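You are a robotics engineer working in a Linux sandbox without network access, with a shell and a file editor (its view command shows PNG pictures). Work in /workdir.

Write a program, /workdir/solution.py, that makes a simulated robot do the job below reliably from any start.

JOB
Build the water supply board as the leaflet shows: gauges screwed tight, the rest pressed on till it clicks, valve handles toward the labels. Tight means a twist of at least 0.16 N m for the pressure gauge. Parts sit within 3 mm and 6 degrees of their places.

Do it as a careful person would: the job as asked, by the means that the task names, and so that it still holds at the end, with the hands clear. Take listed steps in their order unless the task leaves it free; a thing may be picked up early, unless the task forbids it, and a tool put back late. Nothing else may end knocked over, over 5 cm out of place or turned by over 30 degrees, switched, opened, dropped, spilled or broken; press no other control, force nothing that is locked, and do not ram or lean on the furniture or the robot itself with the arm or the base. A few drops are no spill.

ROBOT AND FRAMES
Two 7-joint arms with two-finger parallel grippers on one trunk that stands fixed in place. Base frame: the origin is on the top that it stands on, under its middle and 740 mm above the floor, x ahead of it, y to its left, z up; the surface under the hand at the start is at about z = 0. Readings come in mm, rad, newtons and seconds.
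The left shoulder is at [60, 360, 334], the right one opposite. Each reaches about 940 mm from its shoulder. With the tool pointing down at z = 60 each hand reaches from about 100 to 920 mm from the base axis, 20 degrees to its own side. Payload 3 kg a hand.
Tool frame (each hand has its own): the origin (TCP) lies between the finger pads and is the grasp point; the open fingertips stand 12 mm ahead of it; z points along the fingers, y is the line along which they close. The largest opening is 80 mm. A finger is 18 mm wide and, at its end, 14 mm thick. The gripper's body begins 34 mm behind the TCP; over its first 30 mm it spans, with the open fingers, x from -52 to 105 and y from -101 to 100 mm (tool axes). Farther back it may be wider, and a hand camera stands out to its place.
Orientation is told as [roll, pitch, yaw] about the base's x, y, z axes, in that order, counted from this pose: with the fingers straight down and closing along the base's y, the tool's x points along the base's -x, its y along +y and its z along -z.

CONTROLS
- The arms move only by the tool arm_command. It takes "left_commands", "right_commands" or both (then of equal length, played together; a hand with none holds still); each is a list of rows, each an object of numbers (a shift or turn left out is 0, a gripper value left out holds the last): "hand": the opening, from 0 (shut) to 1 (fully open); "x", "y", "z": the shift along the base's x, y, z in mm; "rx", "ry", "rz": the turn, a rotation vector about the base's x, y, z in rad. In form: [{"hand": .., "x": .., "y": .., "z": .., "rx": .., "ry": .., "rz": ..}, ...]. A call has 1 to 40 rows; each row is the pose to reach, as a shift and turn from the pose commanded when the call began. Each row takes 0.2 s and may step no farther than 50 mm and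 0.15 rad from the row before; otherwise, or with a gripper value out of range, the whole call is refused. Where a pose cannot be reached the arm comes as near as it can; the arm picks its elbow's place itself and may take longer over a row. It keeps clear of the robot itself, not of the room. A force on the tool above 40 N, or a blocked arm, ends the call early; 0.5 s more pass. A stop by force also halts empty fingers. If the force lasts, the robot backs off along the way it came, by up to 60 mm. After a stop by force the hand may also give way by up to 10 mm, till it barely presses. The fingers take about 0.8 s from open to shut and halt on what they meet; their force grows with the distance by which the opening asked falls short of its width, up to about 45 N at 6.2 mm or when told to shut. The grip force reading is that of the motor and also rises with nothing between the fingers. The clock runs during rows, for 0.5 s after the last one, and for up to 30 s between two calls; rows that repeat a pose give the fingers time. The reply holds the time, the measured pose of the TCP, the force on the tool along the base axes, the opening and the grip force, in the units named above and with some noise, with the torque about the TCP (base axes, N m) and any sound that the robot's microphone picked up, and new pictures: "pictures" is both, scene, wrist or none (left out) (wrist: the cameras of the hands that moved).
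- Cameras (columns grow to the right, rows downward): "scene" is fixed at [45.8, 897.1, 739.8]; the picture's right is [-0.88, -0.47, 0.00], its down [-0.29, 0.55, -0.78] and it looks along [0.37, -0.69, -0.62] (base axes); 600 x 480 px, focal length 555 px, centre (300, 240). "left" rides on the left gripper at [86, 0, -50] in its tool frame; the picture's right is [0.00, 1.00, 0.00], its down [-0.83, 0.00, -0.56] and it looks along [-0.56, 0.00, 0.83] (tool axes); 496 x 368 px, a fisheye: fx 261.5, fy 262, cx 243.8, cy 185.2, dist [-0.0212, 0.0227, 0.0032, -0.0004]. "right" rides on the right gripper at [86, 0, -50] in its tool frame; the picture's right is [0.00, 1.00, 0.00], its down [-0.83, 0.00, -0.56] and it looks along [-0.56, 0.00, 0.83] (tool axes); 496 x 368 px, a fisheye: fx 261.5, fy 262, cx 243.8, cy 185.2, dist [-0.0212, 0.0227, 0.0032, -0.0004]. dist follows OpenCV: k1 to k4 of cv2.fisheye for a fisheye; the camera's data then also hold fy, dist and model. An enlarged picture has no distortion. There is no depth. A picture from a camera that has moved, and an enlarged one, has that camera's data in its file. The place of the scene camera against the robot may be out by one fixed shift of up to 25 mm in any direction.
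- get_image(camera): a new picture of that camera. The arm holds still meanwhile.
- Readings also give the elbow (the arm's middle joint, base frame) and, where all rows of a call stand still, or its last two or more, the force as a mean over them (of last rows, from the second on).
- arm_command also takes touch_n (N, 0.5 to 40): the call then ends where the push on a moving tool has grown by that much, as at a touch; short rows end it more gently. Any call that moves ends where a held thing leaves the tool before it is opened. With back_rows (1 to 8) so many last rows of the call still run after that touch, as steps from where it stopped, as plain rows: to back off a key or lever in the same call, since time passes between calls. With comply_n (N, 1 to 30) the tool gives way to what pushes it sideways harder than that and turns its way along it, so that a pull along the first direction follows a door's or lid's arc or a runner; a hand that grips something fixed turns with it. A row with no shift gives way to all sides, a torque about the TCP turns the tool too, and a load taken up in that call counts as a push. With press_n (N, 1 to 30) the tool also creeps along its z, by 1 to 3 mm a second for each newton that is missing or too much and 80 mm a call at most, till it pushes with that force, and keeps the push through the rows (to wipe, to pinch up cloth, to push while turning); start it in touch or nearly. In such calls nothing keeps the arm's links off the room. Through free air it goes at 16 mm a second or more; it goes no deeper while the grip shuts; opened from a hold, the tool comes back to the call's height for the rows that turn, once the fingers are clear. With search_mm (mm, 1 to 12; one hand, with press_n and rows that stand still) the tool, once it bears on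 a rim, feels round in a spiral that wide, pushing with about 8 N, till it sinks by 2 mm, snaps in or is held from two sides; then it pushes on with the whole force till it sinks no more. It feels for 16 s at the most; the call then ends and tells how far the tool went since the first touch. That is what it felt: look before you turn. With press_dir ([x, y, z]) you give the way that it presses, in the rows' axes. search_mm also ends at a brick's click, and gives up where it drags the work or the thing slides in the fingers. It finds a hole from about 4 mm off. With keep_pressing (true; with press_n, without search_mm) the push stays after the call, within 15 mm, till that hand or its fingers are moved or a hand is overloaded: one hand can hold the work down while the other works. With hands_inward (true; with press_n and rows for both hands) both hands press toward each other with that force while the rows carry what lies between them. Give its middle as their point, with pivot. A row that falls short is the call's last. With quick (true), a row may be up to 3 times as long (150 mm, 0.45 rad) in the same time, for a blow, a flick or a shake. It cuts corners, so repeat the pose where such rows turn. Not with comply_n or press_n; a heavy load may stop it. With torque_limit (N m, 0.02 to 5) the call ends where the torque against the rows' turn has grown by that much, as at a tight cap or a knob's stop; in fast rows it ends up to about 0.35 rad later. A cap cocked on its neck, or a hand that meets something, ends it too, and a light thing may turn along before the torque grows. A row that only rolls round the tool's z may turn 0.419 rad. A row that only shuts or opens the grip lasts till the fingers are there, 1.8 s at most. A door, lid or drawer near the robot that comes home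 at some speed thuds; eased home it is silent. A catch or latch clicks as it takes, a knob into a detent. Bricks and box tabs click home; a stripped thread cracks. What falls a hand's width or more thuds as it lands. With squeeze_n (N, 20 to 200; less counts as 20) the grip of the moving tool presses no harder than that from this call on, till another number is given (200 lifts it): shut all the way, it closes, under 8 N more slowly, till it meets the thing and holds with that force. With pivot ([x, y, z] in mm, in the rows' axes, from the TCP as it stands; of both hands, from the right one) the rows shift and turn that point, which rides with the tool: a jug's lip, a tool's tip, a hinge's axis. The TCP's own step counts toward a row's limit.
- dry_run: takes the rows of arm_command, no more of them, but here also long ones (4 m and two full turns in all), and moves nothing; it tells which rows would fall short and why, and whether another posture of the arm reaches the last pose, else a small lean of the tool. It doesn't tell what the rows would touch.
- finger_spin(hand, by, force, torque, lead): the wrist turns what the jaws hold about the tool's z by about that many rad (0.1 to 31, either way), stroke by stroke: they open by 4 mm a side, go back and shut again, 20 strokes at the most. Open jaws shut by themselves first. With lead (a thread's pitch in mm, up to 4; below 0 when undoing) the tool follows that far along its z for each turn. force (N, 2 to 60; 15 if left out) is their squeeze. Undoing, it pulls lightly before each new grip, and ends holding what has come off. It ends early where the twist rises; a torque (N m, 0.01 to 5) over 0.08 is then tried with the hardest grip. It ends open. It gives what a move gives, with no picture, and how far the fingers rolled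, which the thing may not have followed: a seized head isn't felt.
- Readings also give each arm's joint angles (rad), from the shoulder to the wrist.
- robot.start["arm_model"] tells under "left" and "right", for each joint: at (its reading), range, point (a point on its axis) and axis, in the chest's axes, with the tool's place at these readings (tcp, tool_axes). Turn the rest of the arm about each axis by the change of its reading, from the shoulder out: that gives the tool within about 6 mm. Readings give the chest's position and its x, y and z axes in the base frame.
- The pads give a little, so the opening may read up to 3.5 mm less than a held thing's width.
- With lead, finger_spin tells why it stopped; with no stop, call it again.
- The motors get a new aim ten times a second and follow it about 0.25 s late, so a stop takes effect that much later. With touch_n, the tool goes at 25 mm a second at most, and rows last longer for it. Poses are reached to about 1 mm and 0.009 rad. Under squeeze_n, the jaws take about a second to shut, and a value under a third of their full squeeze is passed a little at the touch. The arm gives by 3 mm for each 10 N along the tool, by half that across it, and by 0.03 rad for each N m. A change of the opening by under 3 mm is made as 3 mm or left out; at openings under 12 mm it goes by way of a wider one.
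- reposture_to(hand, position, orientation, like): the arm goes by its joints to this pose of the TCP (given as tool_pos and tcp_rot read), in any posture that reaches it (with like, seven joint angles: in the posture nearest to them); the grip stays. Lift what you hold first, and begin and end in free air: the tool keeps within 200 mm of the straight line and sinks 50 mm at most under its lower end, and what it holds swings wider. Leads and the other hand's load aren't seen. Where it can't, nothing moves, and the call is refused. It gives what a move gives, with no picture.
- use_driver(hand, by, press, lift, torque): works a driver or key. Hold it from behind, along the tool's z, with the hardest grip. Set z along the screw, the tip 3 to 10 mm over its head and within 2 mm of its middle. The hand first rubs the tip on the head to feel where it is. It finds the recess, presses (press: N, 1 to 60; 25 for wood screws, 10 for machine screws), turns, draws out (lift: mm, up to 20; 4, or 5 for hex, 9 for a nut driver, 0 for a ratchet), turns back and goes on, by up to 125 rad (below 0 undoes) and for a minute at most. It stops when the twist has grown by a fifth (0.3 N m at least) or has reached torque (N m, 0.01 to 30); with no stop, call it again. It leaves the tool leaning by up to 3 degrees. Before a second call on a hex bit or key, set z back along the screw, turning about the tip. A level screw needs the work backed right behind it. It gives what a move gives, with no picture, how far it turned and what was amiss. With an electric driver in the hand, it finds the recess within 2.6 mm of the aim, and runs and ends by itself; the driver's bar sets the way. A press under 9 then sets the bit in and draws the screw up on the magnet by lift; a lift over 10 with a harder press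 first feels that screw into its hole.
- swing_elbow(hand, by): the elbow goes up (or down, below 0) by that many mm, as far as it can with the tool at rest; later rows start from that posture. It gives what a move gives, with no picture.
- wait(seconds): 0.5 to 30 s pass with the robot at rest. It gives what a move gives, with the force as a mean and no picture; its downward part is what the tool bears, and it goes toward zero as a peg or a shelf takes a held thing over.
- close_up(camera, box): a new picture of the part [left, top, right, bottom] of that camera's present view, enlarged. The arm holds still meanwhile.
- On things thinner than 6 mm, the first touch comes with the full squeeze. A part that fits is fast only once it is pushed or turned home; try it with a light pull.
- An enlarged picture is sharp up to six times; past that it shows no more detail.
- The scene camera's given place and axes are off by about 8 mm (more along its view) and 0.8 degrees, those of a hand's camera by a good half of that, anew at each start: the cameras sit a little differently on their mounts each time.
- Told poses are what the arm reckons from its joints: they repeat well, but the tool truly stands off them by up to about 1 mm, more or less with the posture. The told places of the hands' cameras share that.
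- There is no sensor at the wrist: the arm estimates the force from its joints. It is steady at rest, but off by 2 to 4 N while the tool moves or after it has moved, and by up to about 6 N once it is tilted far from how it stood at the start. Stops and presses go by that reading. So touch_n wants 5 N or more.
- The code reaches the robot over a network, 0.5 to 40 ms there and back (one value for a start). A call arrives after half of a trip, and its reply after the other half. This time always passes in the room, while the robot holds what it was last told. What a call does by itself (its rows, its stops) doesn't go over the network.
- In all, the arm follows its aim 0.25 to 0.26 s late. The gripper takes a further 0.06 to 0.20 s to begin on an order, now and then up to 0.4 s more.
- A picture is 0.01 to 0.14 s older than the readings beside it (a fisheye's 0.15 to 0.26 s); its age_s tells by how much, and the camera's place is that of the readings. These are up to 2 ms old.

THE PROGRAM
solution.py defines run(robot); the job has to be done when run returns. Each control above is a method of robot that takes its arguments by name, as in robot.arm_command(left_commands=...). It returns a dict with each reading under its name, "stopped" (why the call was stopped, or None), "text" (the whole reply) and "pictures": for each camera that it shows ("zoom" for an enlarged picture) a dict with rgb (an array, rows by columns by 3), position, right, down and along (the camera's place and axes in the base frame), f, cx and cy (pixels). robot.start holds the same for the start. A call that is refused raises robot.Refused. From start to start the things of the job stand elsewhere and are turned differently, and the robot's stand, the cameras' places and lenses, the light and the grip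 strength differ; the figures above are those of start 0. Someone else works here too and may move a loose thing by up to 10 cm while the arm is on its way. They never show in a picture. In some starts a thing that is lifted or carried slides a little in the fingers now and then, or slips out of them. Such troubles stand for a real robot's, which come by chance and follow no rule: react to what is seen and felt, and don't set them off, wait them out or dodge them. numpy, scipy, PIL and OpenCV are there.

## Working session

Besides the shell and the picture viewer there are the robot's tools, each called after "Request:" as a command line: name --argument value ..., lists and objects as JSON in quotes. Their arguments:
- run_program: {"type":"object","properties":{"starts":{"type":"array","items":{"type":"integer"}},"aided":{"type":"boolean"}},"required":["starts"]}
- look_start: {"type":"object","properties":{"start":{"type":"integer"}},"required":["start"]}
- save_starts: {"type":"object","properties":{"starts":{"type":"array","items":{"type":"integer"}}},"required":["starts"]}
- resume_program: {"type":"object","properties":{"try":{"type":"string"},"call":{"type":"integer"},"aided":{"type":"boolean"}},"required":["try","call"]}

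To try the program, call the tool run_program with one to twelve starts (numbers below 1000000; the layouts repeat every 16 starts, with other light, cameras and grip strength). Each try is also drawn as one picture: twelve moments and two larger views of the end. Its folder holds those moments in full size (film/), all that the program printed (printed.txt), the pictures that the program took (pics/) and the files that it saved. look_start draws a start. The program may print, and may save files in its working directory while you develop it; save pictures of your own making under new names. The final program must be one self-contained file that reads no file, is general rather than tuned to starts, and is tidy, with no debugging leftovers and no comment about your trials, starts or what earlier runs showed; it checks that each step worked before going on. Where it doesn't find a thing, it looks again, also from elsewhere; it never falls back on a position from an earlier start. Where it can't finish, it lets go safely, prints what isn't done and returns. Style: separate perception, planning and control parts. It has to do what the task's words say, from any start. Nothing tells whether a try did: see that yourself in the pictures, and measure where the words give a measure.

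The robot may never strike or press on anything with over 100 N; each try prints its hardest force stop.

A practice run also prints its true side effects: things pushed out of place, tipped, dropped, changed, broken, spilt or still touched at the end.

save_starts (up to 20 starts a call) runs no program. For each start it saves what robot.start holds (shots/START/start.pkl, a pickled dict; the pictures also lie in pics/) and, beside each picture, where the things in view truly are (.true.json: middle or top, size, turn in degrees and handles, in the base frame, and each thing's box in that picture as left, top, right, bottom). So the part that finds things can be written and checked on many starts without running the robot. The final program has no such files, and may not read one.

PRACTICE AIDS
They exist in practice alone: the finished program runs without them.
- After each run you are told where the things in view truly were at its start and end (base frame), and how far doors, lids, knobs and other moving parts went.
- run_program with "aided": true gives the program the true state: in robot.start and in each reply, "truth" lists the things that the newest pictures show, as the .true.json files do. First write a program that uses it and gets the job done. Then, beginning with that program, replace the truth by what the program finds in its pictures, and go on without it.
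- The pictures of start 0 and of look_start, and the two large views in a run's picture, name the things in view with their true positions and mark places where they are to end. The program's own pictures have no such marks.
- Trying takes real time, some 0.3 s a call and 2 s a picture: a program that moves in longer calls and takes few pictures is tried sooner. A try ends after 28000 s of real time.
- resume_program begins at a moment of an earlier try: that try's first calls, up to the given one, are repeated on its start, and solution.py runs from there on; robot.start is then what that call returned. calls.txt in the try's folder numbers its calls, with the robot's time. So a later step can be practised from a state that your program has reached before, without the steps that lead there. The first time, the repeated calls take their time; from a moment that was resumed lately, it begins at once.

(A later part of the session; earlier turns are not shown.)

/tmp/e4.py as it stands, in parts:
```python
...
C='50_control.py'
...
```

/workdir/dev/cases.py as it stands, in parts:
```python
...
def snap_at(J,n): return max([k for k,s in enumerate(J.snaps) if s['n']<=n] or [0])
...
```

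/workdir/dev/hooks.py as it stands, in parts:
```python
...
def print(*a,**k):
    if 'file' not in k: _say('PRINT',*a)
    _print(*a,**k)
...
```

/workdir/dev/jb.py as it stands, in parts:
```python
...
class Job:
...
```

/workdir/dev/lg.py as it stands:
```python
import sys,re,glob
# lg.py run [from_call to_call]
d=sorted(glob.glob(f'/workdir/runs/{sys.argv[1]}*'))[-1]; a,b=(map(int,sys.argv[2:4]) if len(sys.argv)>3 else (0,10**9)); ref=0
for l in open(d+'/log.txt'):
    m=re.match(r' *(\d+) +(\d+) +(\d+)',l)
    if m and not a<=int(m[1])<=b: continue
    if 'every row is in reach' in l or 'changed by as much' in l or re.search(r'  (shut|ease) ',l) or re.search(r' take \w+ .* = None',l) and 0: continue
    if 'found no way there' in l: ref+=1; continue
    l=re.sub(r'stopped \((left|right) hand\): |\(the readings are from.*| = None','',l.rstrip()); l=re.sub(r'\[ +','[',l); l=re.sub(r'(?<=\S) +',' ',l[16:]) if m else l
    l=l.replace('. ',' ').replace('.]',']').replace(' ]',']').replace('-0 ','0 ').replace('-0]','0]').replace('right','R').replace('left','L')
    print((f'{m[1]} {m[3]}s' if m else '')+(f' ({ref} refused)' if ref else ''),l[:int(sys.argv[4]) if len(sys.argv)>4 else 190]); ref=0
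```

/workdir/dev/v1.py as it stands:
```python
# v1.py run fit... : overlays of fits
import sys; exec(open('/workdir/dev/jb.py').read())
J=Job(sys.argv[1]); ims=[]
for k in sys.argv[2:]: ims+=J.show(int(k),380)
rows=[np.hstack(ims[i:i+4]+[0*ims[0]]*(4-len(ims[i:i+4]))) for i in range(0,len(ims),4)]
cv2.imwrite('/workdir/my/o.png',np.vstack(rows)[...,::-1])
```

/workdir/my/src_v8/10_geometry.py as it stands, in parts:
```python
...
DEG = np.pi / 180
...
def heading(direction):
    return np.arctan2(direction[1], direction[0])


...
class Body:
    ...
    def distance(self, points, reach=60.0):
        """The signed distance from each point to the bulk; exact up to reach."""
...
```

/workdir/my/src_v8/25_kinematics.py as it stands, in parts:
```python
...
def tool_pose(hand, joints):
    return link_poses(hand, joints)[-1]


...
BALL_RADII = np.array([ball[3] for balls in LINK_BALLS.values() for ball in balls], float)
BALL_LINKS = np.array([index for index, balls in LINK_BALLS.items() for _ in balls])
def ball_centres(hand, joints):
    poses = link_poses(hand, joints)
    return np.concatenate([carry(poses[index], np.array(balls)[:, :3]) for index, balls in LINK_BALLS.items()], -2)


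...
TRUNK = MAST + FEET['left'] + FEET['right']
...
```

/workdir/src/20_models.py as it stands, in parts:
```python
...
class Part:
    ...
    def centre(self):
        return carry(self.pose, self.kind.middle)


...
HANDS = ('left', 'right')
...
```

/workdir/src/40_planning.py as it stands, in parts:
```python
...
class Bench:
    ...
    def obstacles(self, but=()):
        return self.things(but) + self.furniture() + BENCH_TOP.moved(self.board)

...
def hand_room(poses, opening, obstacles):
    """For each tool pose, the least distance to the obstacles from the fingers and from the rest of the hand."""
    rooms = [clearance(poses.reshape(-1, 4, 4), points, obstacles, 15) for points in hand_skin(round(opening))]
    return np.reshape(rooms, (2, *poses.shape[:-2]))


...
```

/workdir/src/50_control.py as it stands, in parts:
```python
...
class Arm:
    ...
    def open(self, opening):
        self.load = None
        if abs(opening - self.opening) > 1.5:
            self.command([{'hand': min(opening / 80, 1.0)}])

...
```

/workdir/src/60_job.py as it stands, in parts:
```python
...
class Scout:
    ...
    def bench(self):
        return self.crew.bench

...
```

View /workdir/my/o.png

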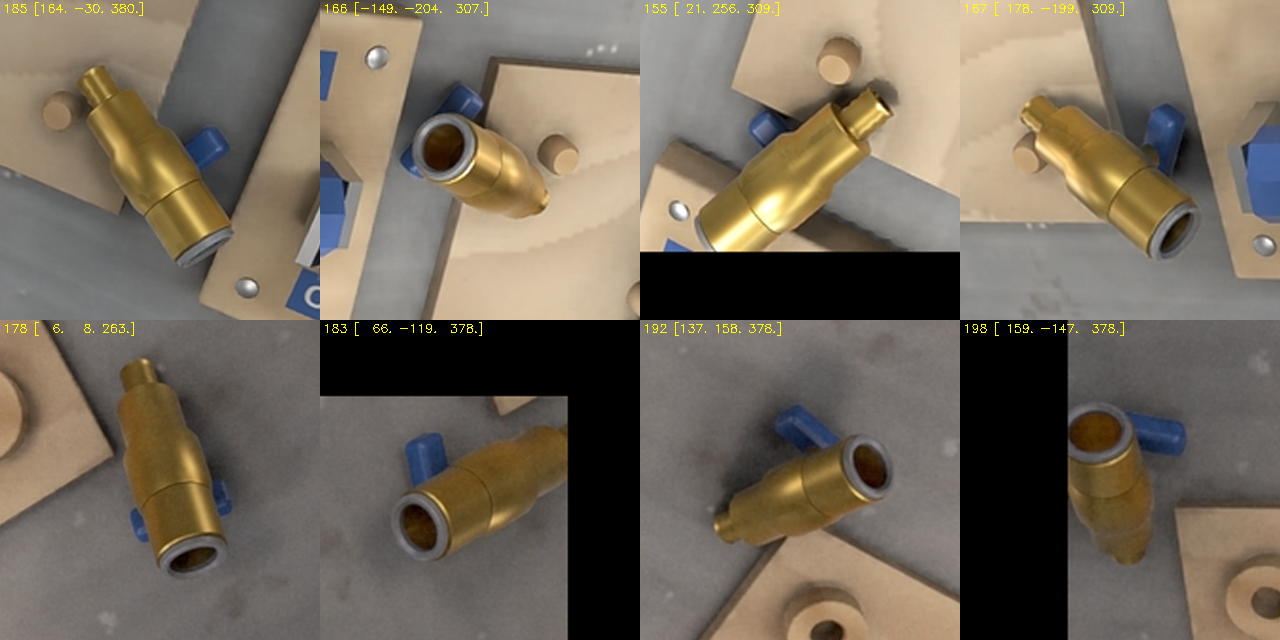

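```bash
cd /workdir; export OMP_NUM_THREADS=1 OPENBLAS_NUM_THREADS=1; cat > dev/t_u1.py <<'E'
exec(open('/workdir/dev/jb.py').read())
J=Job('034_start66')
for n,c,a,r in J.calls:
    if 876<=n<=891 or 898<=n<=903:
        rows=a.get('left_commands') or a.get('right_commands') or []
        print(n,c,[k for k in a if 'commands' in k],a.get('hand'),len(rows),{k:round(v,2) for k,v in (rows[-1] if rows else {}).items()})
        if r and c not in('dry_run',):
            for h in HANDS:
                if h+'_tool_pos' in r: print('     ',h[0],r[h+'_tool_pos'],r[h+'_force'],r[h+'_grip_width'],r[h+'_joint angles'])
for e in J.log:
    if 890<=e['n']<=985:
        print(e['n'],[(t['centre'],t['tilt']) for t in e['truth'] or [] if t['name']=='cold ball valve' and t['centre'][0]>400])
E
python dev/t_u1.py | cut -c1-200
```

```text
876 reposture_to [] left 0 {}
      l [357.8, 197.0, 297.5] [0.8, 1.2, -1.7] 36.0 [0.351, -0.716, -0.08, 2.894, 0.693, 0.901, -3.278]
      r [357.2, 124.3, 197.3] [0.6, 1.0, 1.2] 23.4 [0.201, 0.333, 0.604, 2.44, 2.248, 1.068, -2.939]
877 dry_run ['left_commands'] None 3 {'x': -0.49, 'y': -40.12, 'z': -57.48, 'rx': 0.0, 'ry': -0.0, 'rz': -0.0}
878 arm_command ['left_commands'] None 3 {'x': -0.01, 'y': -11.39, 'z': -16.44, 'rx': 0.0, 'ry': 0.0, 'rz': 0.0}
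      l [357.3, 186.1, 280.9] [-0.6, 1.1, -0.1] 36.0 [0.393, -0.67, -0.07, 2.909, 0.744, 0.833, -3.302]
      r [357.3, 124.3, 197.4] [0.6, 1.1, 1.2] 23.4 [0.201, 0.333, 0.604, 2.44, 2.248, 1.068, -2.939]
879 close_up [] None 0 {}
880 close_up [] None 0 {}
881 arm_command ['left_commands'] None 2 {'x': -0.2, 'y': -6.01, 'z': -10.18, 'rx': 0.0, 'ry': -0.02, 'rz': -0.02}
      l [357.3, 179.2, 271.0] [0.4, 0.3, -0.4] 36.0 [0.422, -0.635, -0.072, 2.913, 0.77, 0.794, -3.344]
      r [357.2, 124.4, 197.4] [1.2, 1.6, 1.5] 23.4 [0.201, 0.333, 0.604, 2.44, 2.248, 1.068, -2.939]
882 arm_command ['left_commands'] None 16 {'x': -0.29, 'y': -20.64, 'z': -31.53, 'rx': -0.0, 'ry': -0.0, 'rz': 0.0}
      l [357.3, 159.0, 239.5] [1.2, -0.3, -1.8] 36.0 [0.518, -0.524, -0.066, 2.922, 0.911, 0.656, -3.426]
      r [357.3, 124.3, 197.4] [1.1, 1.7, 1.5] 23.4 [0.201, 0.333, 0.604, 2.44, 2.248, 1.068, -2.939]
883 arm_command ['left_commands'] None 2 {'hand': 0.0}
      l [356.7, 158.3, 239.5] [1.3, -0.3, -1.9] 23.2 [0.52, -0.524, -0.065, 2.923, 0.913, 0.654, -3.424]
      r [357.4, 124.5, 197.3] [1.8, 2.4, 1.4] 23.4 [0.201, 0.333, 0.604, 2.438, 2.248, 1.066, -2.939]
884 arm_command ['right_commands'] None 1 {'hand': 0.45}
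      l [356.8, 158.3, 239.0] [1.6, 0.2, -1.7] 23.2 [0.52, -0.524, -0.065, 2.923, 0.913, 0.654, -3.424]
      r [357.4, 124.5, 197.3] [1.1, 1.7, 3.0] 36.4 [0.201, 0.333, 0.604, 2.438, 2.248, 1.066, -2.939]
885 arm_command ['right_commands'] None 5 {'x': 0.09, 'y': -69.77, 'z': 5.72, 'rx': 0.0, 'ry': 0.0, 'rz': 0.0}
      l [356.8, 158.2, 239.1] [1.6, 0.2, -1.7] 23.2 [0.52, -0.524, -0.065, 2.923, 0.913, 0.654, -3.424]
      r [356.3, 62.5, 208.4] [1.8, 17.6, 10.2] 36.4 [0.108, 0.213, 0.56, 2.595, 2.164, 1.229, -2.913]
886 arm_command ['right_commands'] None 2 {'x': 1.19, 'y': -7.77, 'z': -5.38, 'rx': -0.05, 'ry': 0.01, 'rz': -0.0}
      l [356.8, 158.3, 238.6] [1.0, 0.8, -1.6] 23.2 [0.52, -0.522, -0.065, 2.923, 0.915, 0.653, -3.426]
      r [356.5, 63.1, 207.4] [2.6, 2.4, 0.7] 36.4 [0.11, 0.22, 0.559, 2.594, 2.168, 1.234, -2.915]
887 reposture_to [] right 0 {}
      l [356.8, 158.4, 238.6] [1.0, 0.7, -1.7] 23.2 [0.52, -0.522, -0.065, 2.923, 0.913, 0.653, -3.426]
      r [444.5, -7.7, 322.0] [2.3, 1.4, 1.4] 36.4 [0.11, 0.051, 0.251, 2.391, 1.581, 1.44, -2.159]
888 reposture_to [] right 0 {}
      l [356.8, 158.3, 238.6] [0.9, 0.7, -1.7] 23.2 [0.52, -0.522, -0.065, 2.923, 0.913, 0.653, -3.426]
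      r [477.6, -159.9, 414.1] [0.8, 0.5, 2.7] 36.4 [0.188, -0.126, -0.136, 2.194, 1.0, 1.646, -1.41]
889 reposture_to [] right 0 {}
      l [356.7, 158.3, 238.6] [1.0, 0.7, -1.7] 23.2 [0.52, -0.522, -0.065, 2.923, 0.913, 0.653, -3.426]
      r [450.3, -385.1, 484.3] [-0.1, -2.2, 1.3] 36.4 [0.271, -0.295, -0.529, 1.993, 0.412, 1.85, -0.66]
890 reposture_to [] right 0 {}
      l [356.7, 158.5, 238.6] [1.3, 0.5, -1.9] 23.2 [0.52, -0.522, -0.065, 2.923, 0.913, 0.653, -3.426]
      r [384.3, -757.7, 421.7] [0.8, -0.4, 0.5] 36.4 [0.419, -0.272, -1.279, 1.904, 0.026, 1.435, -0.017]
891 close_up [] None 0 {}
898 dry_run ['left_commands'] None 6 {'x': 63.64, 'y': 63.71, 'z': -84.43, 'rx': 0.0, 'ry': 0.0, 'rz': 0.0}
899 arm_command ['left_commands'] None 6 {'x': 63.64, 'y': 63.71, 'z': -39.43, 'rx': 0.0, 'ry': 0.0, 'rz': 0.0}
      l [549.0, 263.0, 101.9] [1.1, 0.5, 1.7] 23.2 [0.147, 0.3, 0.049, 2.332, -0.035, 0.613, -0.047]
      r [383.9, -757.7, 422.1] [-0.1, -1.5, 3.5] 36.4 [0.417, -0.272, -1.281, 1.902, 0.028, 1.436, -0.017]
900 arm_command ['left_commands'] None 22 {'x': -0.26, 'y': -1.09, 'z': -53.13, 'rx': 0.0, 'ry': -0.0, 'rz': -0.0}
      l [548.6, 261.2, 58.1] [0.1, -0.5, 1.7] 23.2 [0.152, 0.41, 0.044, 2.316, -0.047, 0.518, -0.037]
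      r [383.9, -757.8, 422.1] [-0.1, -1.5, 3.5] 36.4 [0.417, -0.271, -1.281, 1.902, 0.028, 1.436, -0.017]
901 arm_command ['left_commands'] None 1 {'hand': 0.45}
      l [548.6, 261.2, 58.0] [0.6, -0.6, 1.2] 36.2 [0.152, 0.41, 0.044, 2.316, -0.047, 0.518, -0.037]
      r [383.8, -757.8, 422.1] [-0.2, -1.6, 3.5] 36.4 [0.417, -0.271, -1.281, 1.902, 0.028, 1.436, -0.017]
902 arm_command ['left_commands'] None 9 {'x': -63.5, 'y': -62.93, 'z': 83.77, 'rx': 0.0, 'ry': 0.0, 'rz': 0.0}
      l [485.0, 198.1, 141.9] [0.8, -0.7, -1.0] 36.2 [0.236, 0.106, 0.124, 2.48, -0.003, 0.656, 0.091]
      r [383.8, -757.8, 422.1] [-0.1, -1.6, 3.6] 36.4 [0.417, -0.271, -1.281, 1.902, 0.028, 1.436, -0.017]
903 reposture_to [] left 0 {}
      l [558.6, 483.2, 321.0] [0.4, 0.0, -0.9] 36.2 [0.269, -0.093, -0.517, 2.19, 0.012, 1.047, 0.037]
      r [384.1, -757.6, 422.0] [1.5, -0.3, 0.5] 36.4 [0.417, -0.271, -1.279, 1.902, 0.028, 1.436, -0.019]
891 []
909 [([465.0, 302.0, 19.0], 123)]
912 [([465.0, 302.0, 19.0], 123)]
919 [([465.0, 302.0, 19.0], 123)]
935 [([465.0, 302.0, 19.0], 123)]
936 [([465.0, 302.0, 19.0], 123)]
951 [([465.0, 302.0, 19.0], 123)]
953 [([465.0, 302.0, 19.0], 123)]
959 [([465.0, 302.0, 19.0], 123)]
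970 [([465.0, 302.0, 19.0], 123)]
975 [([465.0, 302.0, 19.0], 123)]
980 [([465.0, 302.0, 19.0], 123)]
983 [([465.0, 302.0, 19.0], 123)]
```

```bash
cd /workdir; export OMP_NUM_THREADS=1 OPENBLAS_NUM_THREADS=1; cat > dev/t_u2.py <<'E'
exec(open('/workdir/dev/cases.py').read())
J=Job('034_start66'); b=J.bench(snap_at(J,885))
ob=b.obstacles()
for q in ([0.201, 0.333, 0.604, 2.438, 2.248, 1.066, -2.939],[0.108, 0.213, 0.56, 2.595, 2.164, 1.229, -2.913]):
    q=np.array(q); C=ball_centres('right',q)
    d=ob.distance(C,200)-BALL_RADII; d2=TRUNK.distance(C,200)-BALL_RADII
    L=ball_centres('left',np.array([0.52, -0.524, -0.065, 2.923, 0.913, 0.654, -3.426]))
    d3=(np.linalg.norm(C[:,None]-L,axis=-1)-BALL_RADII).min(1)-BALL_RADII
    for c,l,r,x,y,z in zip(C,BALL_LINKS,BALL_RADII,d,d2,d3):
        if min(x,z)<60: print(l,c.round(),r,'ob %.0f trunk %.0f left %.0f'%(x,y,z))
    print(tool_pose('right',q).round(2), hand_room(tool_pose('right',q),36,ob))
print([(p.name,x.centre.round()) for p,x in b.fitted.items()])
E
python dev/t_u2.py | cut -c1-400; grep -n "^ *88[4-6]" runs/034_start66/calls.txt | cut -c1-300; ls runs/034_start66/film runs/034_start66/pics | head -30
```

```text
6 [358. -67. 213.] 58.0 ob 45 trunk 142 left 116
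7 [358. -12. 209.] 52.0 ob 46 trunk 148 left 72
8 [398.  43. 204.] 42.0 ob 79 trunk 158 left 46
8 [398.  73. 202.] 30.0 ob 106 trunk 170 left 41
8 [358.  43. 204.] 42.0 ob 68 trunk 158 left 38
8 [358.  73. 202.] 30.0 ob 96 trunk 170 left 32
8 [318.  43. 204.] 42.0 ob 68 trunk 158 left 45
8 [318.  73. 202.] 30.0 ob 96 trunk 170 left 40
8 [358.  70. 240.] 28.0 ob 127 trunk 172 left 9
8 [358.  56. 117.] 30.0 ob 41 trunk 170 left 111
8 [358.  32. 150.] 28.0 ob 34 trunk 172 left 99
8 [406. 119. 198.] 24.0 ob 120 trunk 176 left 32
8 [374. 119. 198.] 24.0 ob 137 trunk 176 left 17
8 [342. 119. 198.] 24.0 ob 134 trunk 176 left 17
8 [310. 119. 198.] 24.0 ob 136 trunk 176 left 30
[[ -0.    -1.    -0.   357.54]
 [ -0.08  -0.     1.   124.76]
 [ -1.     0.    -0.08 197.24]
 [  0.     0.     0.     1.  ]] [15. 15.]
6 [ 357. -180.  217.] 58.0 ob 56 trunk 142 left 225
6 [ 357. -130.  215.] 58.0 ob 57 trunk 142 left 176
7 [357. -75. 213.] 52.0 ob 52 trunk 148 left 130
8 [357. -20. 211.] 42.0 ob 58 trunk 158 left 88
8 [317. -20. 211.] 42.0 ob 58 trunk 158 left 93
8 [358.  -3. 124.] 30.0 ob -9 trunk 170 left 139
8 [357. -28. 156.] 28.0 ob 17 trunk 172 left 137
8 [405.  56. 208.] 24.0 ob 110 trunk 176 left 56
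8 [373.  56. 208.] 24.0 ob 100 trunk 176 left 45
8 [341.  56. 208.] 24.0 ob 95 trunk 176 left 45
8 [309.  56. 208.] 24.0 ob 97 trunk 176 left 55
[[  0.01  -1.     0.   357.14]
 [ -0.04   0.     1.    62.4 ]
 [ -1.    -0.01  -0.04 207.9 ]
 [  0.     0.     0.     1.  ]] [15.   -5.09]
[('blue header', array([ 224., -155.,   62.])), ('red header', array([ 336., -155.,   62.])), ('end stop on stub 2 of the blue header', array([ 224., -167.,   88.])), ('gauge on the blue header', array([224., -37.,  89.])), ('end stop on stub 2 of the red header', array([ 336., -167.,   88.])), ('end stop on stub 4 of the red header', array([ 336., -287.,   88.])), ('gauge on the red header', arra
884:884 1508.1 s arm_command
885:885 1509.6 s arm_command
886:886 1510.5 s arm_command
runs/034_start66/film:
00_0s.png
01_73s.png
02_149s.png
03_254s.png
04_491s.png
05_854s.png
06_1166s.png
07_1624s.png
08_2215s.png
09_2603s.png
10_3038s.png
11_3489s.png

runs/034_start66/pics:
000_left.json
000_left.png
000_right.json
000_right.png
000_scene.json
000_scene.png
001_left.json
001_left.png
002_right.json
002_right.png
011_left.json
011_left.png
016_zoom.json
016_zoom.png
018_zoom.json
```

```bash
cd /workdir; export OMP_NUM_THREADS=1 OPENBLAS_NUM_THREADS=1; grep -h "inspect.*valve" runs/034_start65/log.txt | sed -E 's/.*inspect (left|right) //; s/= \(.*\) err/err/' | cut -c1-150; echo; grep -n "Setback" runs/034_start*/log.txt | sed -E 's/runs.034_//; s/.log.txt:[0-9]*://; s/ +/ /g' | cut -c1-130
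```

```text
blue valve on stub 1 of the blue header err[ 0.5 -0.4 -0.6] tilt 0/0 turn -85.0 askew -0.2 high 0.9 #83
blue valve on stub 1 of the blue header err[0.6 1.  0.4] tilt 0/0 turn -85.0 askew 4.4 high -0.2 #90
blue valve on stub 3 of the blue header err[-1.1 -0.6 -0.6] tilt 0/0 turn -90.0 askew 0.9 high 0.6 #101
blue valve on stub 3 of the blue header err[-0.6 -0.1  0.4] tilt 0/0 turn -90.0 askew 0.9 high -0.3 #108
blue valve on stub 4 of the blue header err[-0.2 -1.4 -0.6] tilt 0/0 turn -90.0 askew 0.3 high 1.2 #124
blue valve on stub 4 of the blue header err[-0.6 -0.7  0.4] tilt 0/0 turn -90.0 askew 0.4 high -0.1 #131
red valve on stub 1 of the red header err[-0.6 -0.4 -0.6] tilt 0/0 turn -91.0 askew -0.1 high 2.2 #142
red valve on stub 1 of the red header err[-0.5 -0.4  0.4] tilt 0/0 turn -91.0 askew 0.1 high 0.8 #149
red valve on stub 3 of the red header err[-0.4 -0.  -0.6] tilt 0/0 turn -91.0 askew -0.3 high 0.2 #162
red valve on stub 3 of the red header err[-0.5  0.4  0.4] tilt 0/0 turn -91.0 askew 0.1 high -0.4 #169
blue valve on stub 1 of the blue header err[0.2 0.9 0.4] tilt 0/0 turn -85.0 askew 6.8 high 0.8 #176
blue valve on stub 4 of the blue header err[-0.1 -0.4  0.4] tilt 0/0 turn -90.0 askew 0.0 high -0.5 #183
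red valve on stub 3 of the red header err[-0.7 -0.   0.4] tilt 0/0 turn -91.0 askew -1.2 high 1.4 #190
blue valve on stub 3 of the blue header err[-0.1  0.5  0.4] tilt 0/0 turn -90.0 askew -0.6 high 0.2 #212
red valve on stub 1 of the red header err[-0.4 -0.1  0.4] tilt 0/0 turn -91.0 askew -1.0 high 0.9 #219

start58 277 386 1256 PRINT Setback: the red header slipped out of the right hand.
start58 381 535 1425 PRINT Setback: the end stop slipped out of the right hand.
start58 468 679 1655 PRINT Setback: the end stop slipped out of the right hand.
start58 789 1269 2423 PRINT Setback: the end stop slipped out of the left hand.
start581107 1842 3135 PRINT Setback: the blue valve slipped out of the right hand.
start581297 2157 3483 PRINT Setback: the left hand was held up.
start59 341 516 1502 PRINT Setback: the blue header is no longer where it was.
start59 553 929 1966 PRINT Setback: the end stop slipped out of the left hand.
start59 656 1090 2202 PRINT Setback: the end stop could not be gripped.
start60 396 551 1515 PRINT Setback: the gauge slipped out of the left hand.
start60 462 667 1678 PRINT Setback: the gauge has moved.
start62 344 474 1412 PRINT Setback: the end stop is no longer where it was.
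start64 411 593 1448 PRINT Setback: the gauge slipped out of the left hand.
start64 806 1358 2357 PRINT Setback: the blue valve slipped out of the right hand.
start641058 1710 2829 PRINT Setback: no blue valve was found.
start641210 1880 3089 PRINT Setback: no blue valve was found.
start641374 2079 3364 PRINT Setback: no blue valve was found.
start641522 2270 3607 PRINT Setback: no blue valve was found.
start641674 2470 3843 PRINT Setback: no blue valve was found.
start641835 2674 4087 PRINT Setback: no blue valve was found.
start641983 2871 4335 PRINT Setback: no blue valve was found.
start642134 3071 4593 PRINT Setback: no blue valve was found.
start66 341 505 1383 PRINT Setback: the red header slipped out of the right hand.
start66 618 1014 1987 PRINT Setback: the end stop slipped out of the right hand.
start66 886 1510 2624 PRINT Setback: the right hand ran into something.
start66 980 1646 2792 PRINT Setback: the blue valve is no longer where it was.
start661141 1851 3101 PRINT Setback: no blue valve was found.
start661295 2044 3372 PRINT Setback: no blue valve was found.
start661433 2264 3638 PRINT Setback: the blue valve is no longer where it was.
start661471 2348 3719 PRINT Setback: the blue valve is no longer where it was.
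start661641 2571 4005 PRINT Setback: no blue valve was found.
start661780 2762 4257 PRINT Setback: no blue valve was found.
start661934 2955 4506 PRINT Setback: no blue valve was found.
start661952 3019 4554 PRINT Setback: the red valve slipped out of the left hand.
start67 355 495 1315 PRINT Setback: the hands found no way to meet.
start67 441 618 1466 PRINT Setback: the gauge has moved.
start68 496 798 1678 PRINT Setback: the end stop slipped out of the right hand.
start68 706 1198 2150 PRINT Setback: the blue valve slipped out of the left hand.
start70 327 464 1383 PRINT Setback: the right hand shut to 0 mm on the end stop.
start70 416 594 1535 PRINT Setback: the gauge slipped out of the right hand.
start70 474 698 1663 PRINT Setback: the gauge has moved.
start70 586 944 1953 PRINT Setback: the end stop could not be gripped.
start70 596 966 1973 PRINT Setback: the end stop could not be gripped.
start70 610 997 2003 PRINT Setback: the end stop could not be gripped.
start70 622 1026 2031 PRINT Setback: the end stop could not be gripped.
start70 635 1056 2062 PRINT Setback: the end stop could not be gripped.
start70 647 1085 2095 PRINT Setback: the end stop could not be gripped.
start70 659 1114 2126 PRINT Setback: the end stop could not be gripped.
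start70 672 1146 2161 PRINT Setback: the end stop could not be gripped.
start70 825 1439 2529 PRINT Setback: the blue valve slipped out of the right hand.
```

```bash
cd /workdir; export OMP_NUM_THREADS=1 OPENBLAS_NUM_THREADS=1; grep -B8 -A8 "askew -0.2 high 0.9 #83" runs/034_start65/log.txt | cut -c17-220; python dev/v1.py 034_start65 76 77 78 79 80 81 82 89; python - <<'E'
exec(open('/workdir/dev/jb.py').read())
J=Job('034_start65')
for k in range(73,91):
    f=J.fits[k]; print(k,f['who'],round(f['score'],3),'yaw %.1f -> %.1f'%(heading(f['T'][:3,0])/DEG,heading(f['T1'][:3,0])/DEG),f['T1'][:3,3])
E
```

```text
   set_on left blue valve on stub 1 of the blue header
     check_grip left = ( True) UP w24+12 at[-1.8 -0.5 60.1] m8.2 err[-1.3 -0.1 -1.7] tilt 0/0 turn -87.0 #72 s0.85 d[-1.8 -0.5 -2.1] r[0. 0. 0.]
    sight_seat left blue valve on stub 1 of the blue header = [274.8 -56.3  72.5]t0 off[ 1.  1. -0.] #73 s0.57 d[ 1.  1. -0.] r[ 0. -0.  0.]
     check_grip left = ( True) UP w24+12 at[-2.1 -0.6 60.6] m8.2 err[-1.9 -0.1 -2.6] tilt 0/0 turn -87.0 #74 s0.87 d[-0.3 -0.1 -0.5] r[ 0.  0. -0.]
    sight_seat left blue valve on stub 1 of the blue header = [274.1 -56.5  72.5]t0 off[ 0.3  0.8 -0. ] #75 s0.56 d[ 0.3  0.8 -0. ] r[-0. -0.  0.]
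     [arm_command] stopped: stopped in row 13 (left hand): the force on the tool changed by as much as was asked; the commanded pose now lies on the row's lin
    feel left [276.2 -55.9 131.1]t0 = 2.07 at [276.  -56.4 133.1] F[-1.5  0.5 -2.6] w23.1
   ease left = None at [276.  -56.4 133.1] F[-1.5  0.5 -2.6] w23.1
   inspect left blue valve on stub 1 of the blue header = ([274.4 -57.4  72.5]t0 [274.7 -56.4  73.3]t0) err[ 0.5 -0.4 -0.6] tilt 0/0 turn -85.0 askew -0.2 high 0.9 #83
   push_home left blue valve on stub 1 of the blue header [274.7 -56.4  73.3]t0
    shut left = None at [274.  -56.6 173. ] F[-0.6 -0.5  0. ] w0.0
     [arm_command] stopped: stopped in row 6 (left hand): the force on the tool changed by as much as was asked; the commanded pose now lies on the row's line
    feel left [274.6 -56.3 160.3]t0 = 3.57 at [274.8 -57.2 163.8] F[-0.8  0.1  1.1] w0.0
     [arm_command] stopped: stopped in row 3 (left hand): the force on the tool passed its limit at 40 N (the readings are from after the stop); the commanded heard: snap
    press left 30 2 = None at [274.7 -56.7 162.4] F[1.  0.2 0.6] w0.0
    ease left = None at [274.7 -56.7 162.4] F[1.  0.2 0.6] w0.0
   inspect left blue valve on stub 1 of the blue header = ([274.5 -56.9  72.5]t0 [274.5 -56.6  72.3]t0) err[0.6 1.  0.4] tilt 0/0 turn -85.0 askew 4.4 high -0.2 #90
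73 find_seat 0.567 yaw 0.0 -> 0.0 [ 0.98  0.92 -0.  ]
74 held 0.868 yaw -179.9 -> -179.9 [274.18 -56.17 117.46]
75 find_seat 0.559 yaw 0.0 -> 0.0 [ 0.32  0.8  -0.  ]
76 find_seat 0.422 yaw 0.0 -> 0.0 [ 0.66 -0.1  -0.  ]
77 inspect 0.731 yaw -179.9 -> -175.4 [274.38 -56.56  72.97]
78 inspect 0.721 yaw -179.9 -> -175.4 [274.42 -56.55  73.07]
79 inspect 0.646 yaw -163.9 -> -169.3 [274.34 -56.72  72.93]
80 inspect 0.658 yaw -163.9 -> -168.3 [274.39 -56.69  73.02]
81 inspect 0.758 yaw 164.1 -> 179.9 [274.68 -56.36  73.34]
82 inspect 0.745 yaw 164.1 -> -178.4 [274.76 -56.34  73.42]
83 find_seat 0.411 yaw 0.0 -> -0.0 [ 0.77  0.37 -0.  ]
84 inspect 0.778 yaw -179.9 -> -175.6 [274.49 -56.65  72.28]
85 inspect 0.775 yaw -179.9 -> -175.5 [274.54 -56.63  72.37]
86 inspect 0.726 yaw -163.9 -> -174.7 [274.42 -56.83  72.17]
87 inspect 0.722 yaw -163.9 -> -174.6 [274.47 -56.82  72.27]
88 inspect 0.725 yaw 164.1 -> 179.3 [274.9  -56.35  72.78]
89 inspect 0.735 yaw 164.1 -> 179.7 [274.95 -56.34  72.86]
90 recheck 0.581 yaw 135.7 -> 136.0 [ 627.02 -505.14   15.71]
```

```bash
cd /workdir; export OMP_NUM_THREADS=1 OPENBLAS_NUM_THREADS=1; python dev/lg.py 034_start58 1270 1320 200; echo; python dev/lg.py 034_start59 300 345 200
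```

```text
1274 3443s      recheck L <red valve [597, 110, 15] t94> err[0.4 1.2 -0.1] tilt 94/94 #146 s0.88 d[0.2 1.3 -0.1] r[0 0 0.3]
1276 3445s       feel L [594.7 127.3 32.6]t16 = 0.16 at [594.8 127.2 32.7] F[-0.9 -1.3 2.6] w23.9
1277 3447s      take L <red valve [597, 111, 15] t94> side w12+12 at[27.8 13 35] m7.2 at [594.8 127.2 32.9] F[-1.8 -1 3] w12.1
1278 3450s     hand_over L
1292 3475s      check_grip L R = ( True) side w12+12 at[29.7 14 35.3] m7.2 err[-0.1 -0.9 -1.2] tilt 45/45 #147 s0.80 d[-0.5 -1.6 -1.4] r[-0.1 0.2 0.3]
1294 3479s       feel R [356.3 155.7 158.6]t45 = 0.82 at [357 156 158.3] F[-1.9 1.5 0.6] w35.5
1295 3480s      take R <red valve [354, 173, 148] t45> UP w24+12 at[0 0 58] m8.2 at [356.6 156 158.4] F[-3.9 1.2 2.2] w23.2
1297 3483s      [arm_command] stopped: stopped in row 5 (L hand): the arm was blocked (arm near the robot's body); the commanded pose is now the measured one
1297 3483s     hand_over L !! the L hand was held up
1297 3483s   PRINT Setback: the L hand was held up.
1297 3483s   put_down R
1303 3492s    check_grip R = ( True) UP w24+12 at[0.3 -0.1 56.7] m8.2 err[-0.3 -1.3 0.5] tilt 45/45 #148 s0.88 d[0.3 -1 0.9] r[0 0 0]
1308 3504s    feel R [398.6 -535.6 48.7]t0 = 11.11 at [398.5 -535.2 59.8] F[-2.3 0.6 0.8] w23.0
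1310 3506s   fit red valve on stub 1 of the red header
1310 3506s    fetch red valve on stub 1 of the red header
1310 3509s     examine <red valve [405, -531, 42] t0> R
1318 3519s     = <red valve [404, -532, 39] t0> err[-1.3 -1.5 0.1] tilt 0/0 turn 124.0 c0.79
1318 3519s     pick_up

307 1414s    = <end stop [523, 201, 12] t90> err[-0.3 0.1 0.2] tilt 90/90 c0.91
307 1414s    make_room <end stop [523, 201, 12] t90>
307 1416s     pick_up
317 1433s      recheck R <end stop [523, 201, 12] t90> err[0.5 -0.2 0.2] tilt 90/90 #6 s1.00 d[0.7 -0.3 0] r[0 0 -0.7]
319 1436s       feel R [520.1 201.4 22.8]t45 = 0.57 at [519.7 201.8 22.7] F[-1.7 0.7 2.9] w46.0
320 1438s      take R <end stop [524, 201, 12] t90> side w31+12 at[10.6 -3.5 15.5] m5.6 SKEW at [519.7 201.8 22.8] F[-1.7 0.7 2.8] w30.4
322 1442s      check_grip R = ( True) side w31+12 at[10.7 -4.1 15.2] m5.6 err[1.5 -0.7 -0.4] tilt 90/90 #7 s0.97 d[0.7 0.2 -0.1] r[0 0 0]
322 1442s     put_down R
323 1443s      check_grip R = ( True) side w31+12 at[10.6 -4.1 15.1] m5.6 err[0.5 -0.7 -0.3] tilt 90/90 #8 s0.96 d[0 0 0.1] r[0 0 0]
330 1473s      feel R [631 -472.9 14.5]t0 = 7.77 at [631.1 -473 22.3] F[-0.6 0.7 1.3] w30.4
332 1477s   fit blue header
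332 1477s    fetch blue header
332 1478s     examine <blue header [394, -411, 32] t0> R
341 1502s     examine <blue header [394, -411, 32] t0> R !! the blue header is no longer where it was
341 1502s   PRINT Setback: the blue header is no longer where it was.
341 1502s   survey [394.1 -411.2 32]
```

View /workdir/my/o.png

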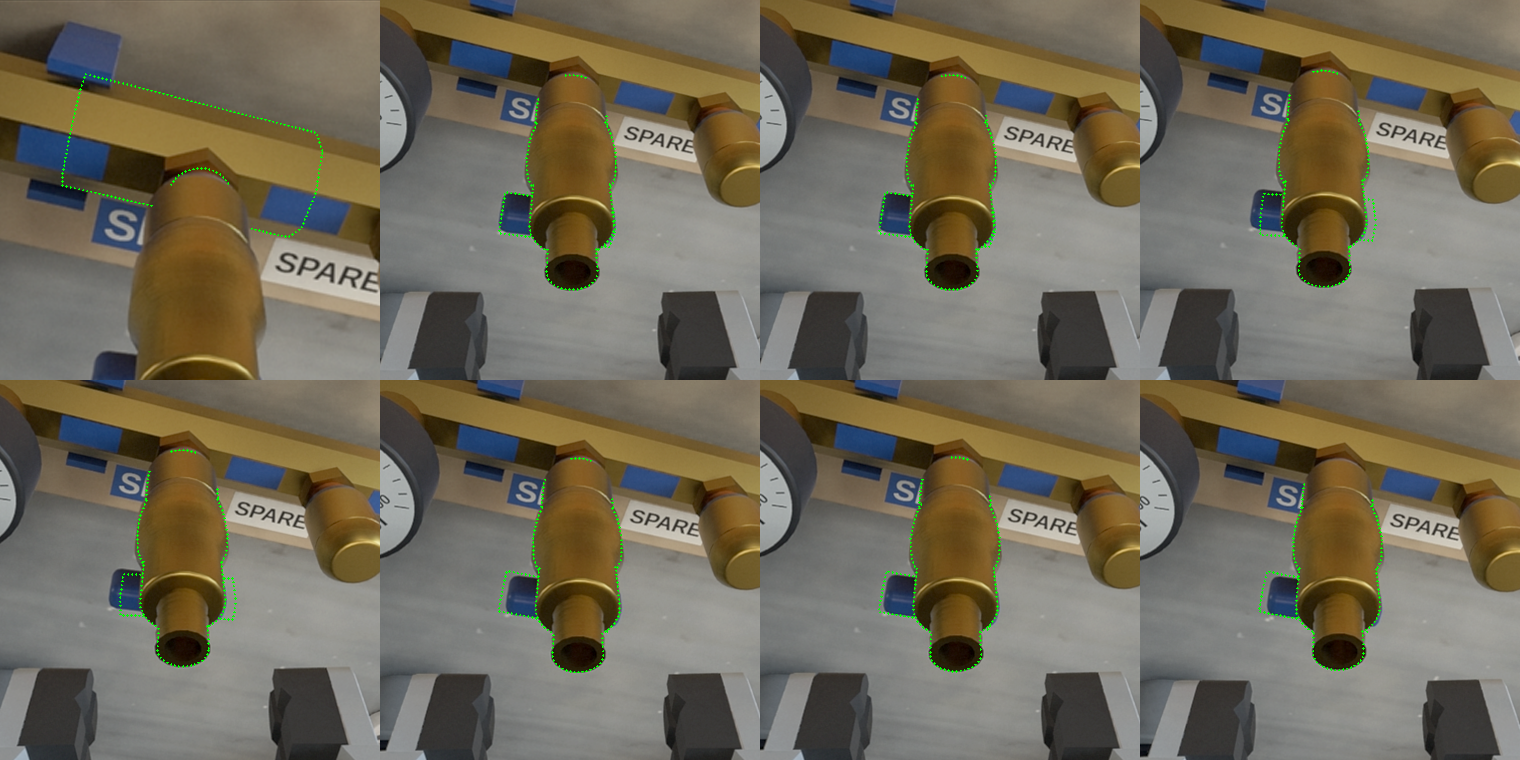

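```bash
cd /workdir; export OMP_NUM_THREADS=1 OPENBLAS_NUM_THREADS=1; python dev/lg.py 034_start59 341 440 260 | head -12; echo;  python dev/lg.py 034_start59 553 700 200; python - <<'E'
exec(open('/workdir/dev/jb.py').read())
J=Job('034_start59')
for e in J.log:
    if 250<=e['n']<=345: print(e['n'],[(t['centre'],t['yaw'],t['tilt']) for t in e['truth'] or [] if t['name']=='cold water header'])
E
```

```text
341 1502s     examine <blue header [394, -411, 32] t0> R !! the blue header is no longer where it was
341 1502s   PRINT Setback: the blue header is no longer where it was.
341 1502s   survey [394.1 -411.2 32]
360 1567s   <red header [369, -277, 32] t0> <red valve [236, 284, 22] t94> <blue valve [555, 345, 15] t94> <red valve [254, 497, 15] t94> <end stop [367, 458, 16] t130> <end stop [454, 433, 21] t90> <gauge [635, 460, 22] t0> <gauge [590, 416, 22] t0> <blue valve [379, 2
360 1567s   fit blue header
360 1567s    fetch blue header
360 1568s     examine <blue header [395, -411, 32] t0> R
366 1587s     = <blue header [393, -412, 32] t0> err[-1.5 -1.3 0] tilt 0/0 c0.59
366 1587s     pick_up
372 1594s      recheck R <blue header [393, -412, 32] t0> err[-0.6 -0.5 -0.1] tilt 0/0 #9 s0.58 d[0.9 0.8 -0.1] r[0 0 -0.3]
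374 1597s       feel R [382.4 -412.2 50.4]t0 = 0.53 at [382.6 -412.4 50] F[-0.3 2.1 3.4] w27.7
375 1598s      take R <blue header [394, -412, 32] t0> UP w16+12 at[0 -12 50.5] m21.8 at [382.7 -412.2 50] F[0.8 2.8 3.1] w15.8

553 1966s       [arm_command] stopped: stopped in row 16 (L hand): the held thing L the tool; the commanded pose is now the measured one heard: thud
553 1966s      glide L !! the end stop slipped out of the L hand
553 1966s   PRINT Setback: the end stop slipped out of the L hand.
553 1966s   survey [480.1 24.7 118.3]
593 2050s   <red valve [236, 284, 22] t94> <red valve [254, 497, 15] t94> <blue valve [140, 16, 14] t94> <end stop [635, -471, 12] t90> <blue valve [556, 344, 15] t94> <gauge [635, 458, 22] t0> <end stop [467, 
593 2050s   fit end stop on stub 2 of the red header
593 2050s    fetch end stop on stub 2 of the red header
593 2051s     examine <end stop [635, -471, 12] t90> R
601 2081s     = <end stop [636, -470, 14] t99> err[-0.4 -0.6 1.7] tilt 99/90 c0.63
601 2081s     pick_up
606 2087s      recheck R <end stop [636, -470, 14] t99> err[-1.6 0.9 1.6] tilt 99/90 #38 s0.46 d[-1.1 1.6 0] r[0 0 -0.8]
608 2090s       feel R [630.2 -460.5 18.4]t6 = 0.55 at [630.5 -460.9 18.6] F[-1.1 1.4 0.9] w36.5
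609 2092s      take R <end stop [634, -468, 14] t99> side w24+12 at[3.4 0 6.1] m11.0 at [630.5 -460.9 18.6] F[-1.2 1.3 0.9] w22.9
610 2095s     hand_over R
624 2123s      check_grip R L = ( True) side w24+12 at[6.8 0 4.1] m11.0 err[0.8 -0.4 0] tilt 46/46 #39 s0.79 d[0 3.9 -0.5] r[6.4 0 0]
626 2129s       feel L [406.7 308.9 160.9]t46 = 1.19 at [406.2 308.4 159.9] F[0.9 -0.7 -0.1] w35.9
627 2130s      take L <end stop [407, 303, 155] t46> UP w24+12 at[0 0 24] m10.0 at [406.1 308.3 160.1] F[0.3 -1.7 0.7] w23.3
637 2161s    set_on L end stop on stub 2 of the red header
638 2162s      check_grip L = ( True) UP w24+12 at[0 0.3 23.1] m10.0 err[-0.3 0.2 0.2] tilt 0/0 #40 s0.97 d[0.1 0.3 0.9] r[0 0 0]
638 2162s     sight_seat L end stop on stub 2 of the red header = [385 -18 72.4]t0 off[-0.9 -0.7 0] #41 s0.68 d[-0.9 -0.7 0] r[0 0 0]
641 2171s     feel L [384.9 -18.3 93.5]t0 = 3.35 at [385.4 -17.9 96.8] F[1.2 -2.2 1.3] w23.3
642 2177s     [arm_command] heard: snap
642 2177s    press L 22 2 at [385.4 -17.7 95.2] F[-2.7 5.5 23] w23.3
647 2183s    inspect L end stop on stub 2 of the red header = ([384.1 -17 72.4]t0 [384.7 -17.3 72.3]t0) err[-1.9 0 -0.1] tilt 0/0 askew -0.0 high -0.1 #45
648 2184s   clear_board
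648 2185s    examine <end stop [467, 11, 16] t0> L
656 2201s    = <end stop [467, 12, 16] t3> err[0.2 -0.3 0] tilt 3/0 c0.87
656 2201s    make_room <end stop [467, 12, 16] t3>
656 2202s    make_room <end stop [467, 12, 16] t3> !! the end stop could not be gripped
656 2202s   PRINT Setback: the end stop could not be gripped.
656 2202s   clear_board
656 2202s   fit end stop on stub 4 of the red header
656 2202s    fetch end stop on stub 4 of the red header
656 2202s     examine <end stop [467, 12, 16] t3> L
662 2218s     = <end stop [468, 12, 16] t0> err[0.7 0.1 -0.4] tilt 0/0 c0.89
662 2218s     pick_up
670 2228s      recheck L <end stop [468, 12, 16] t0> err[-0.2 -0.3 -0.4] tilt 0/0 #45 s0.92 d[-0.9 -0.4 0.1] r[0 0 -1]
672 2232s       feel L [466.8 11.7 24.2]t0 = 0.30 at [466.5 11.6 24.3] F[-1.1 -1.4 1.3] w36.3
673 2233s      take L <end stop [467, 12, 16] t0> UP w24+12 at[0 0 24] m17.8 at [466.6 11.5 24.4] F[-0.9 -1.7 1.5] w23.3
677 2243s    set_on L end stop on stub 4 of the red header
678 2244s      check_grip L = ( True) UP w24+12 at[0.7 0 25] m17.8 err[-0.6 -0.8 -0.5] tilt 0/0 #46 s0.71 d[0.3 -0.6 -1] r[0 0 0]
678 2244s     sight_seat L end stop on stub 4 of the red header = [385.4 -137.6 72.4]t0 off[-0.6 -0.3 0] #47 s0.72 d[-0.6 -0.3 0] r[0 0 0]
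681 2254s     feel L [385.1 -137 95.4]t0 = 2.32 at [385.5 -137.6 97.6] F[-0.2 1.2 4.6] w23.3
682 2259s    press L 22 2 at [385.7 -137.8 96.9] F[-3.9 5.5 21.1] w23.3
688 2267s    inspect L end stop on stub 4 of the red header = ([386.7 -137.8 72.4]t0 [386.2 -138 71.6]t0) err[0.7 -0.8 -1.1] tilt 0/0 askew 0.0 high -0.8 #51
688 2267s    push_home L end stop on stub 4 of the red header [386.2 -138 71.6]t0
691 2270s     feel L [386.1 -138 111.6]t0 = 5.39 at [386.3 -138.4 117] F[0.7 -1.1 0.6] w0.0
692 2274s      [arm_command] heard: snap
692 2274s     press L 30 2 at [386.6 -139.4 115.4] F[-6 7.7 30.5] w0.0
700 2281s    inspect L end stop on stub 4 of the red header = ([386.8 -138.2 72.4]t0 [386.2 -138.5 70.5]t0) err[0.8 -1.2 -0.1] tilt 0/0 askew -0.0 high -1.9 #54
252 [([395.0, -411.0, 32.0], -177.0, 0)]
257 [([395.0, -411.0, 32.0], -177.0, 0)]
268 [([395.0, -411.0, 32.0], -177.0, 0)]
273 [([395.0, -411.0, 32.0], -177.0, 0)]
276 [([395.0, -411.0, 32.0], -177.0, 0)]
280 [([395.0, -411.0, 32.0], -177.0, 0)]
287 [([395.0, -411.0, 32.0], -177.0, 0)]
292 [([395.0, -411.0, 32.0], -177.0, 0)]
302 [([395.0, -411.0, 32.0], -177.0, 0)]
307 [([395.0, -411.0, 32.0], -177.0, 0)]
317 [([395.0, -411.0, 32.0], -177.0, 0)]
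322 [([395.0, -411.0, 32.0], -177.0, 0)]
323 [([395.0, -411.0, 32.0], -177.0, 0)]
337 [([395.0, -411.0, 32.0], -177.0, 0)]
341 [([395.0, -411.0, 32.0], -177.0, 0)]
343 [([395.0, -411.0, 32.0], -177.0, 0)]
344 [([395.0, -411.0, 32.0], -177.0, 0)]
345 [([395.0, -411.0, 32.0], -177.0, 0)]
```

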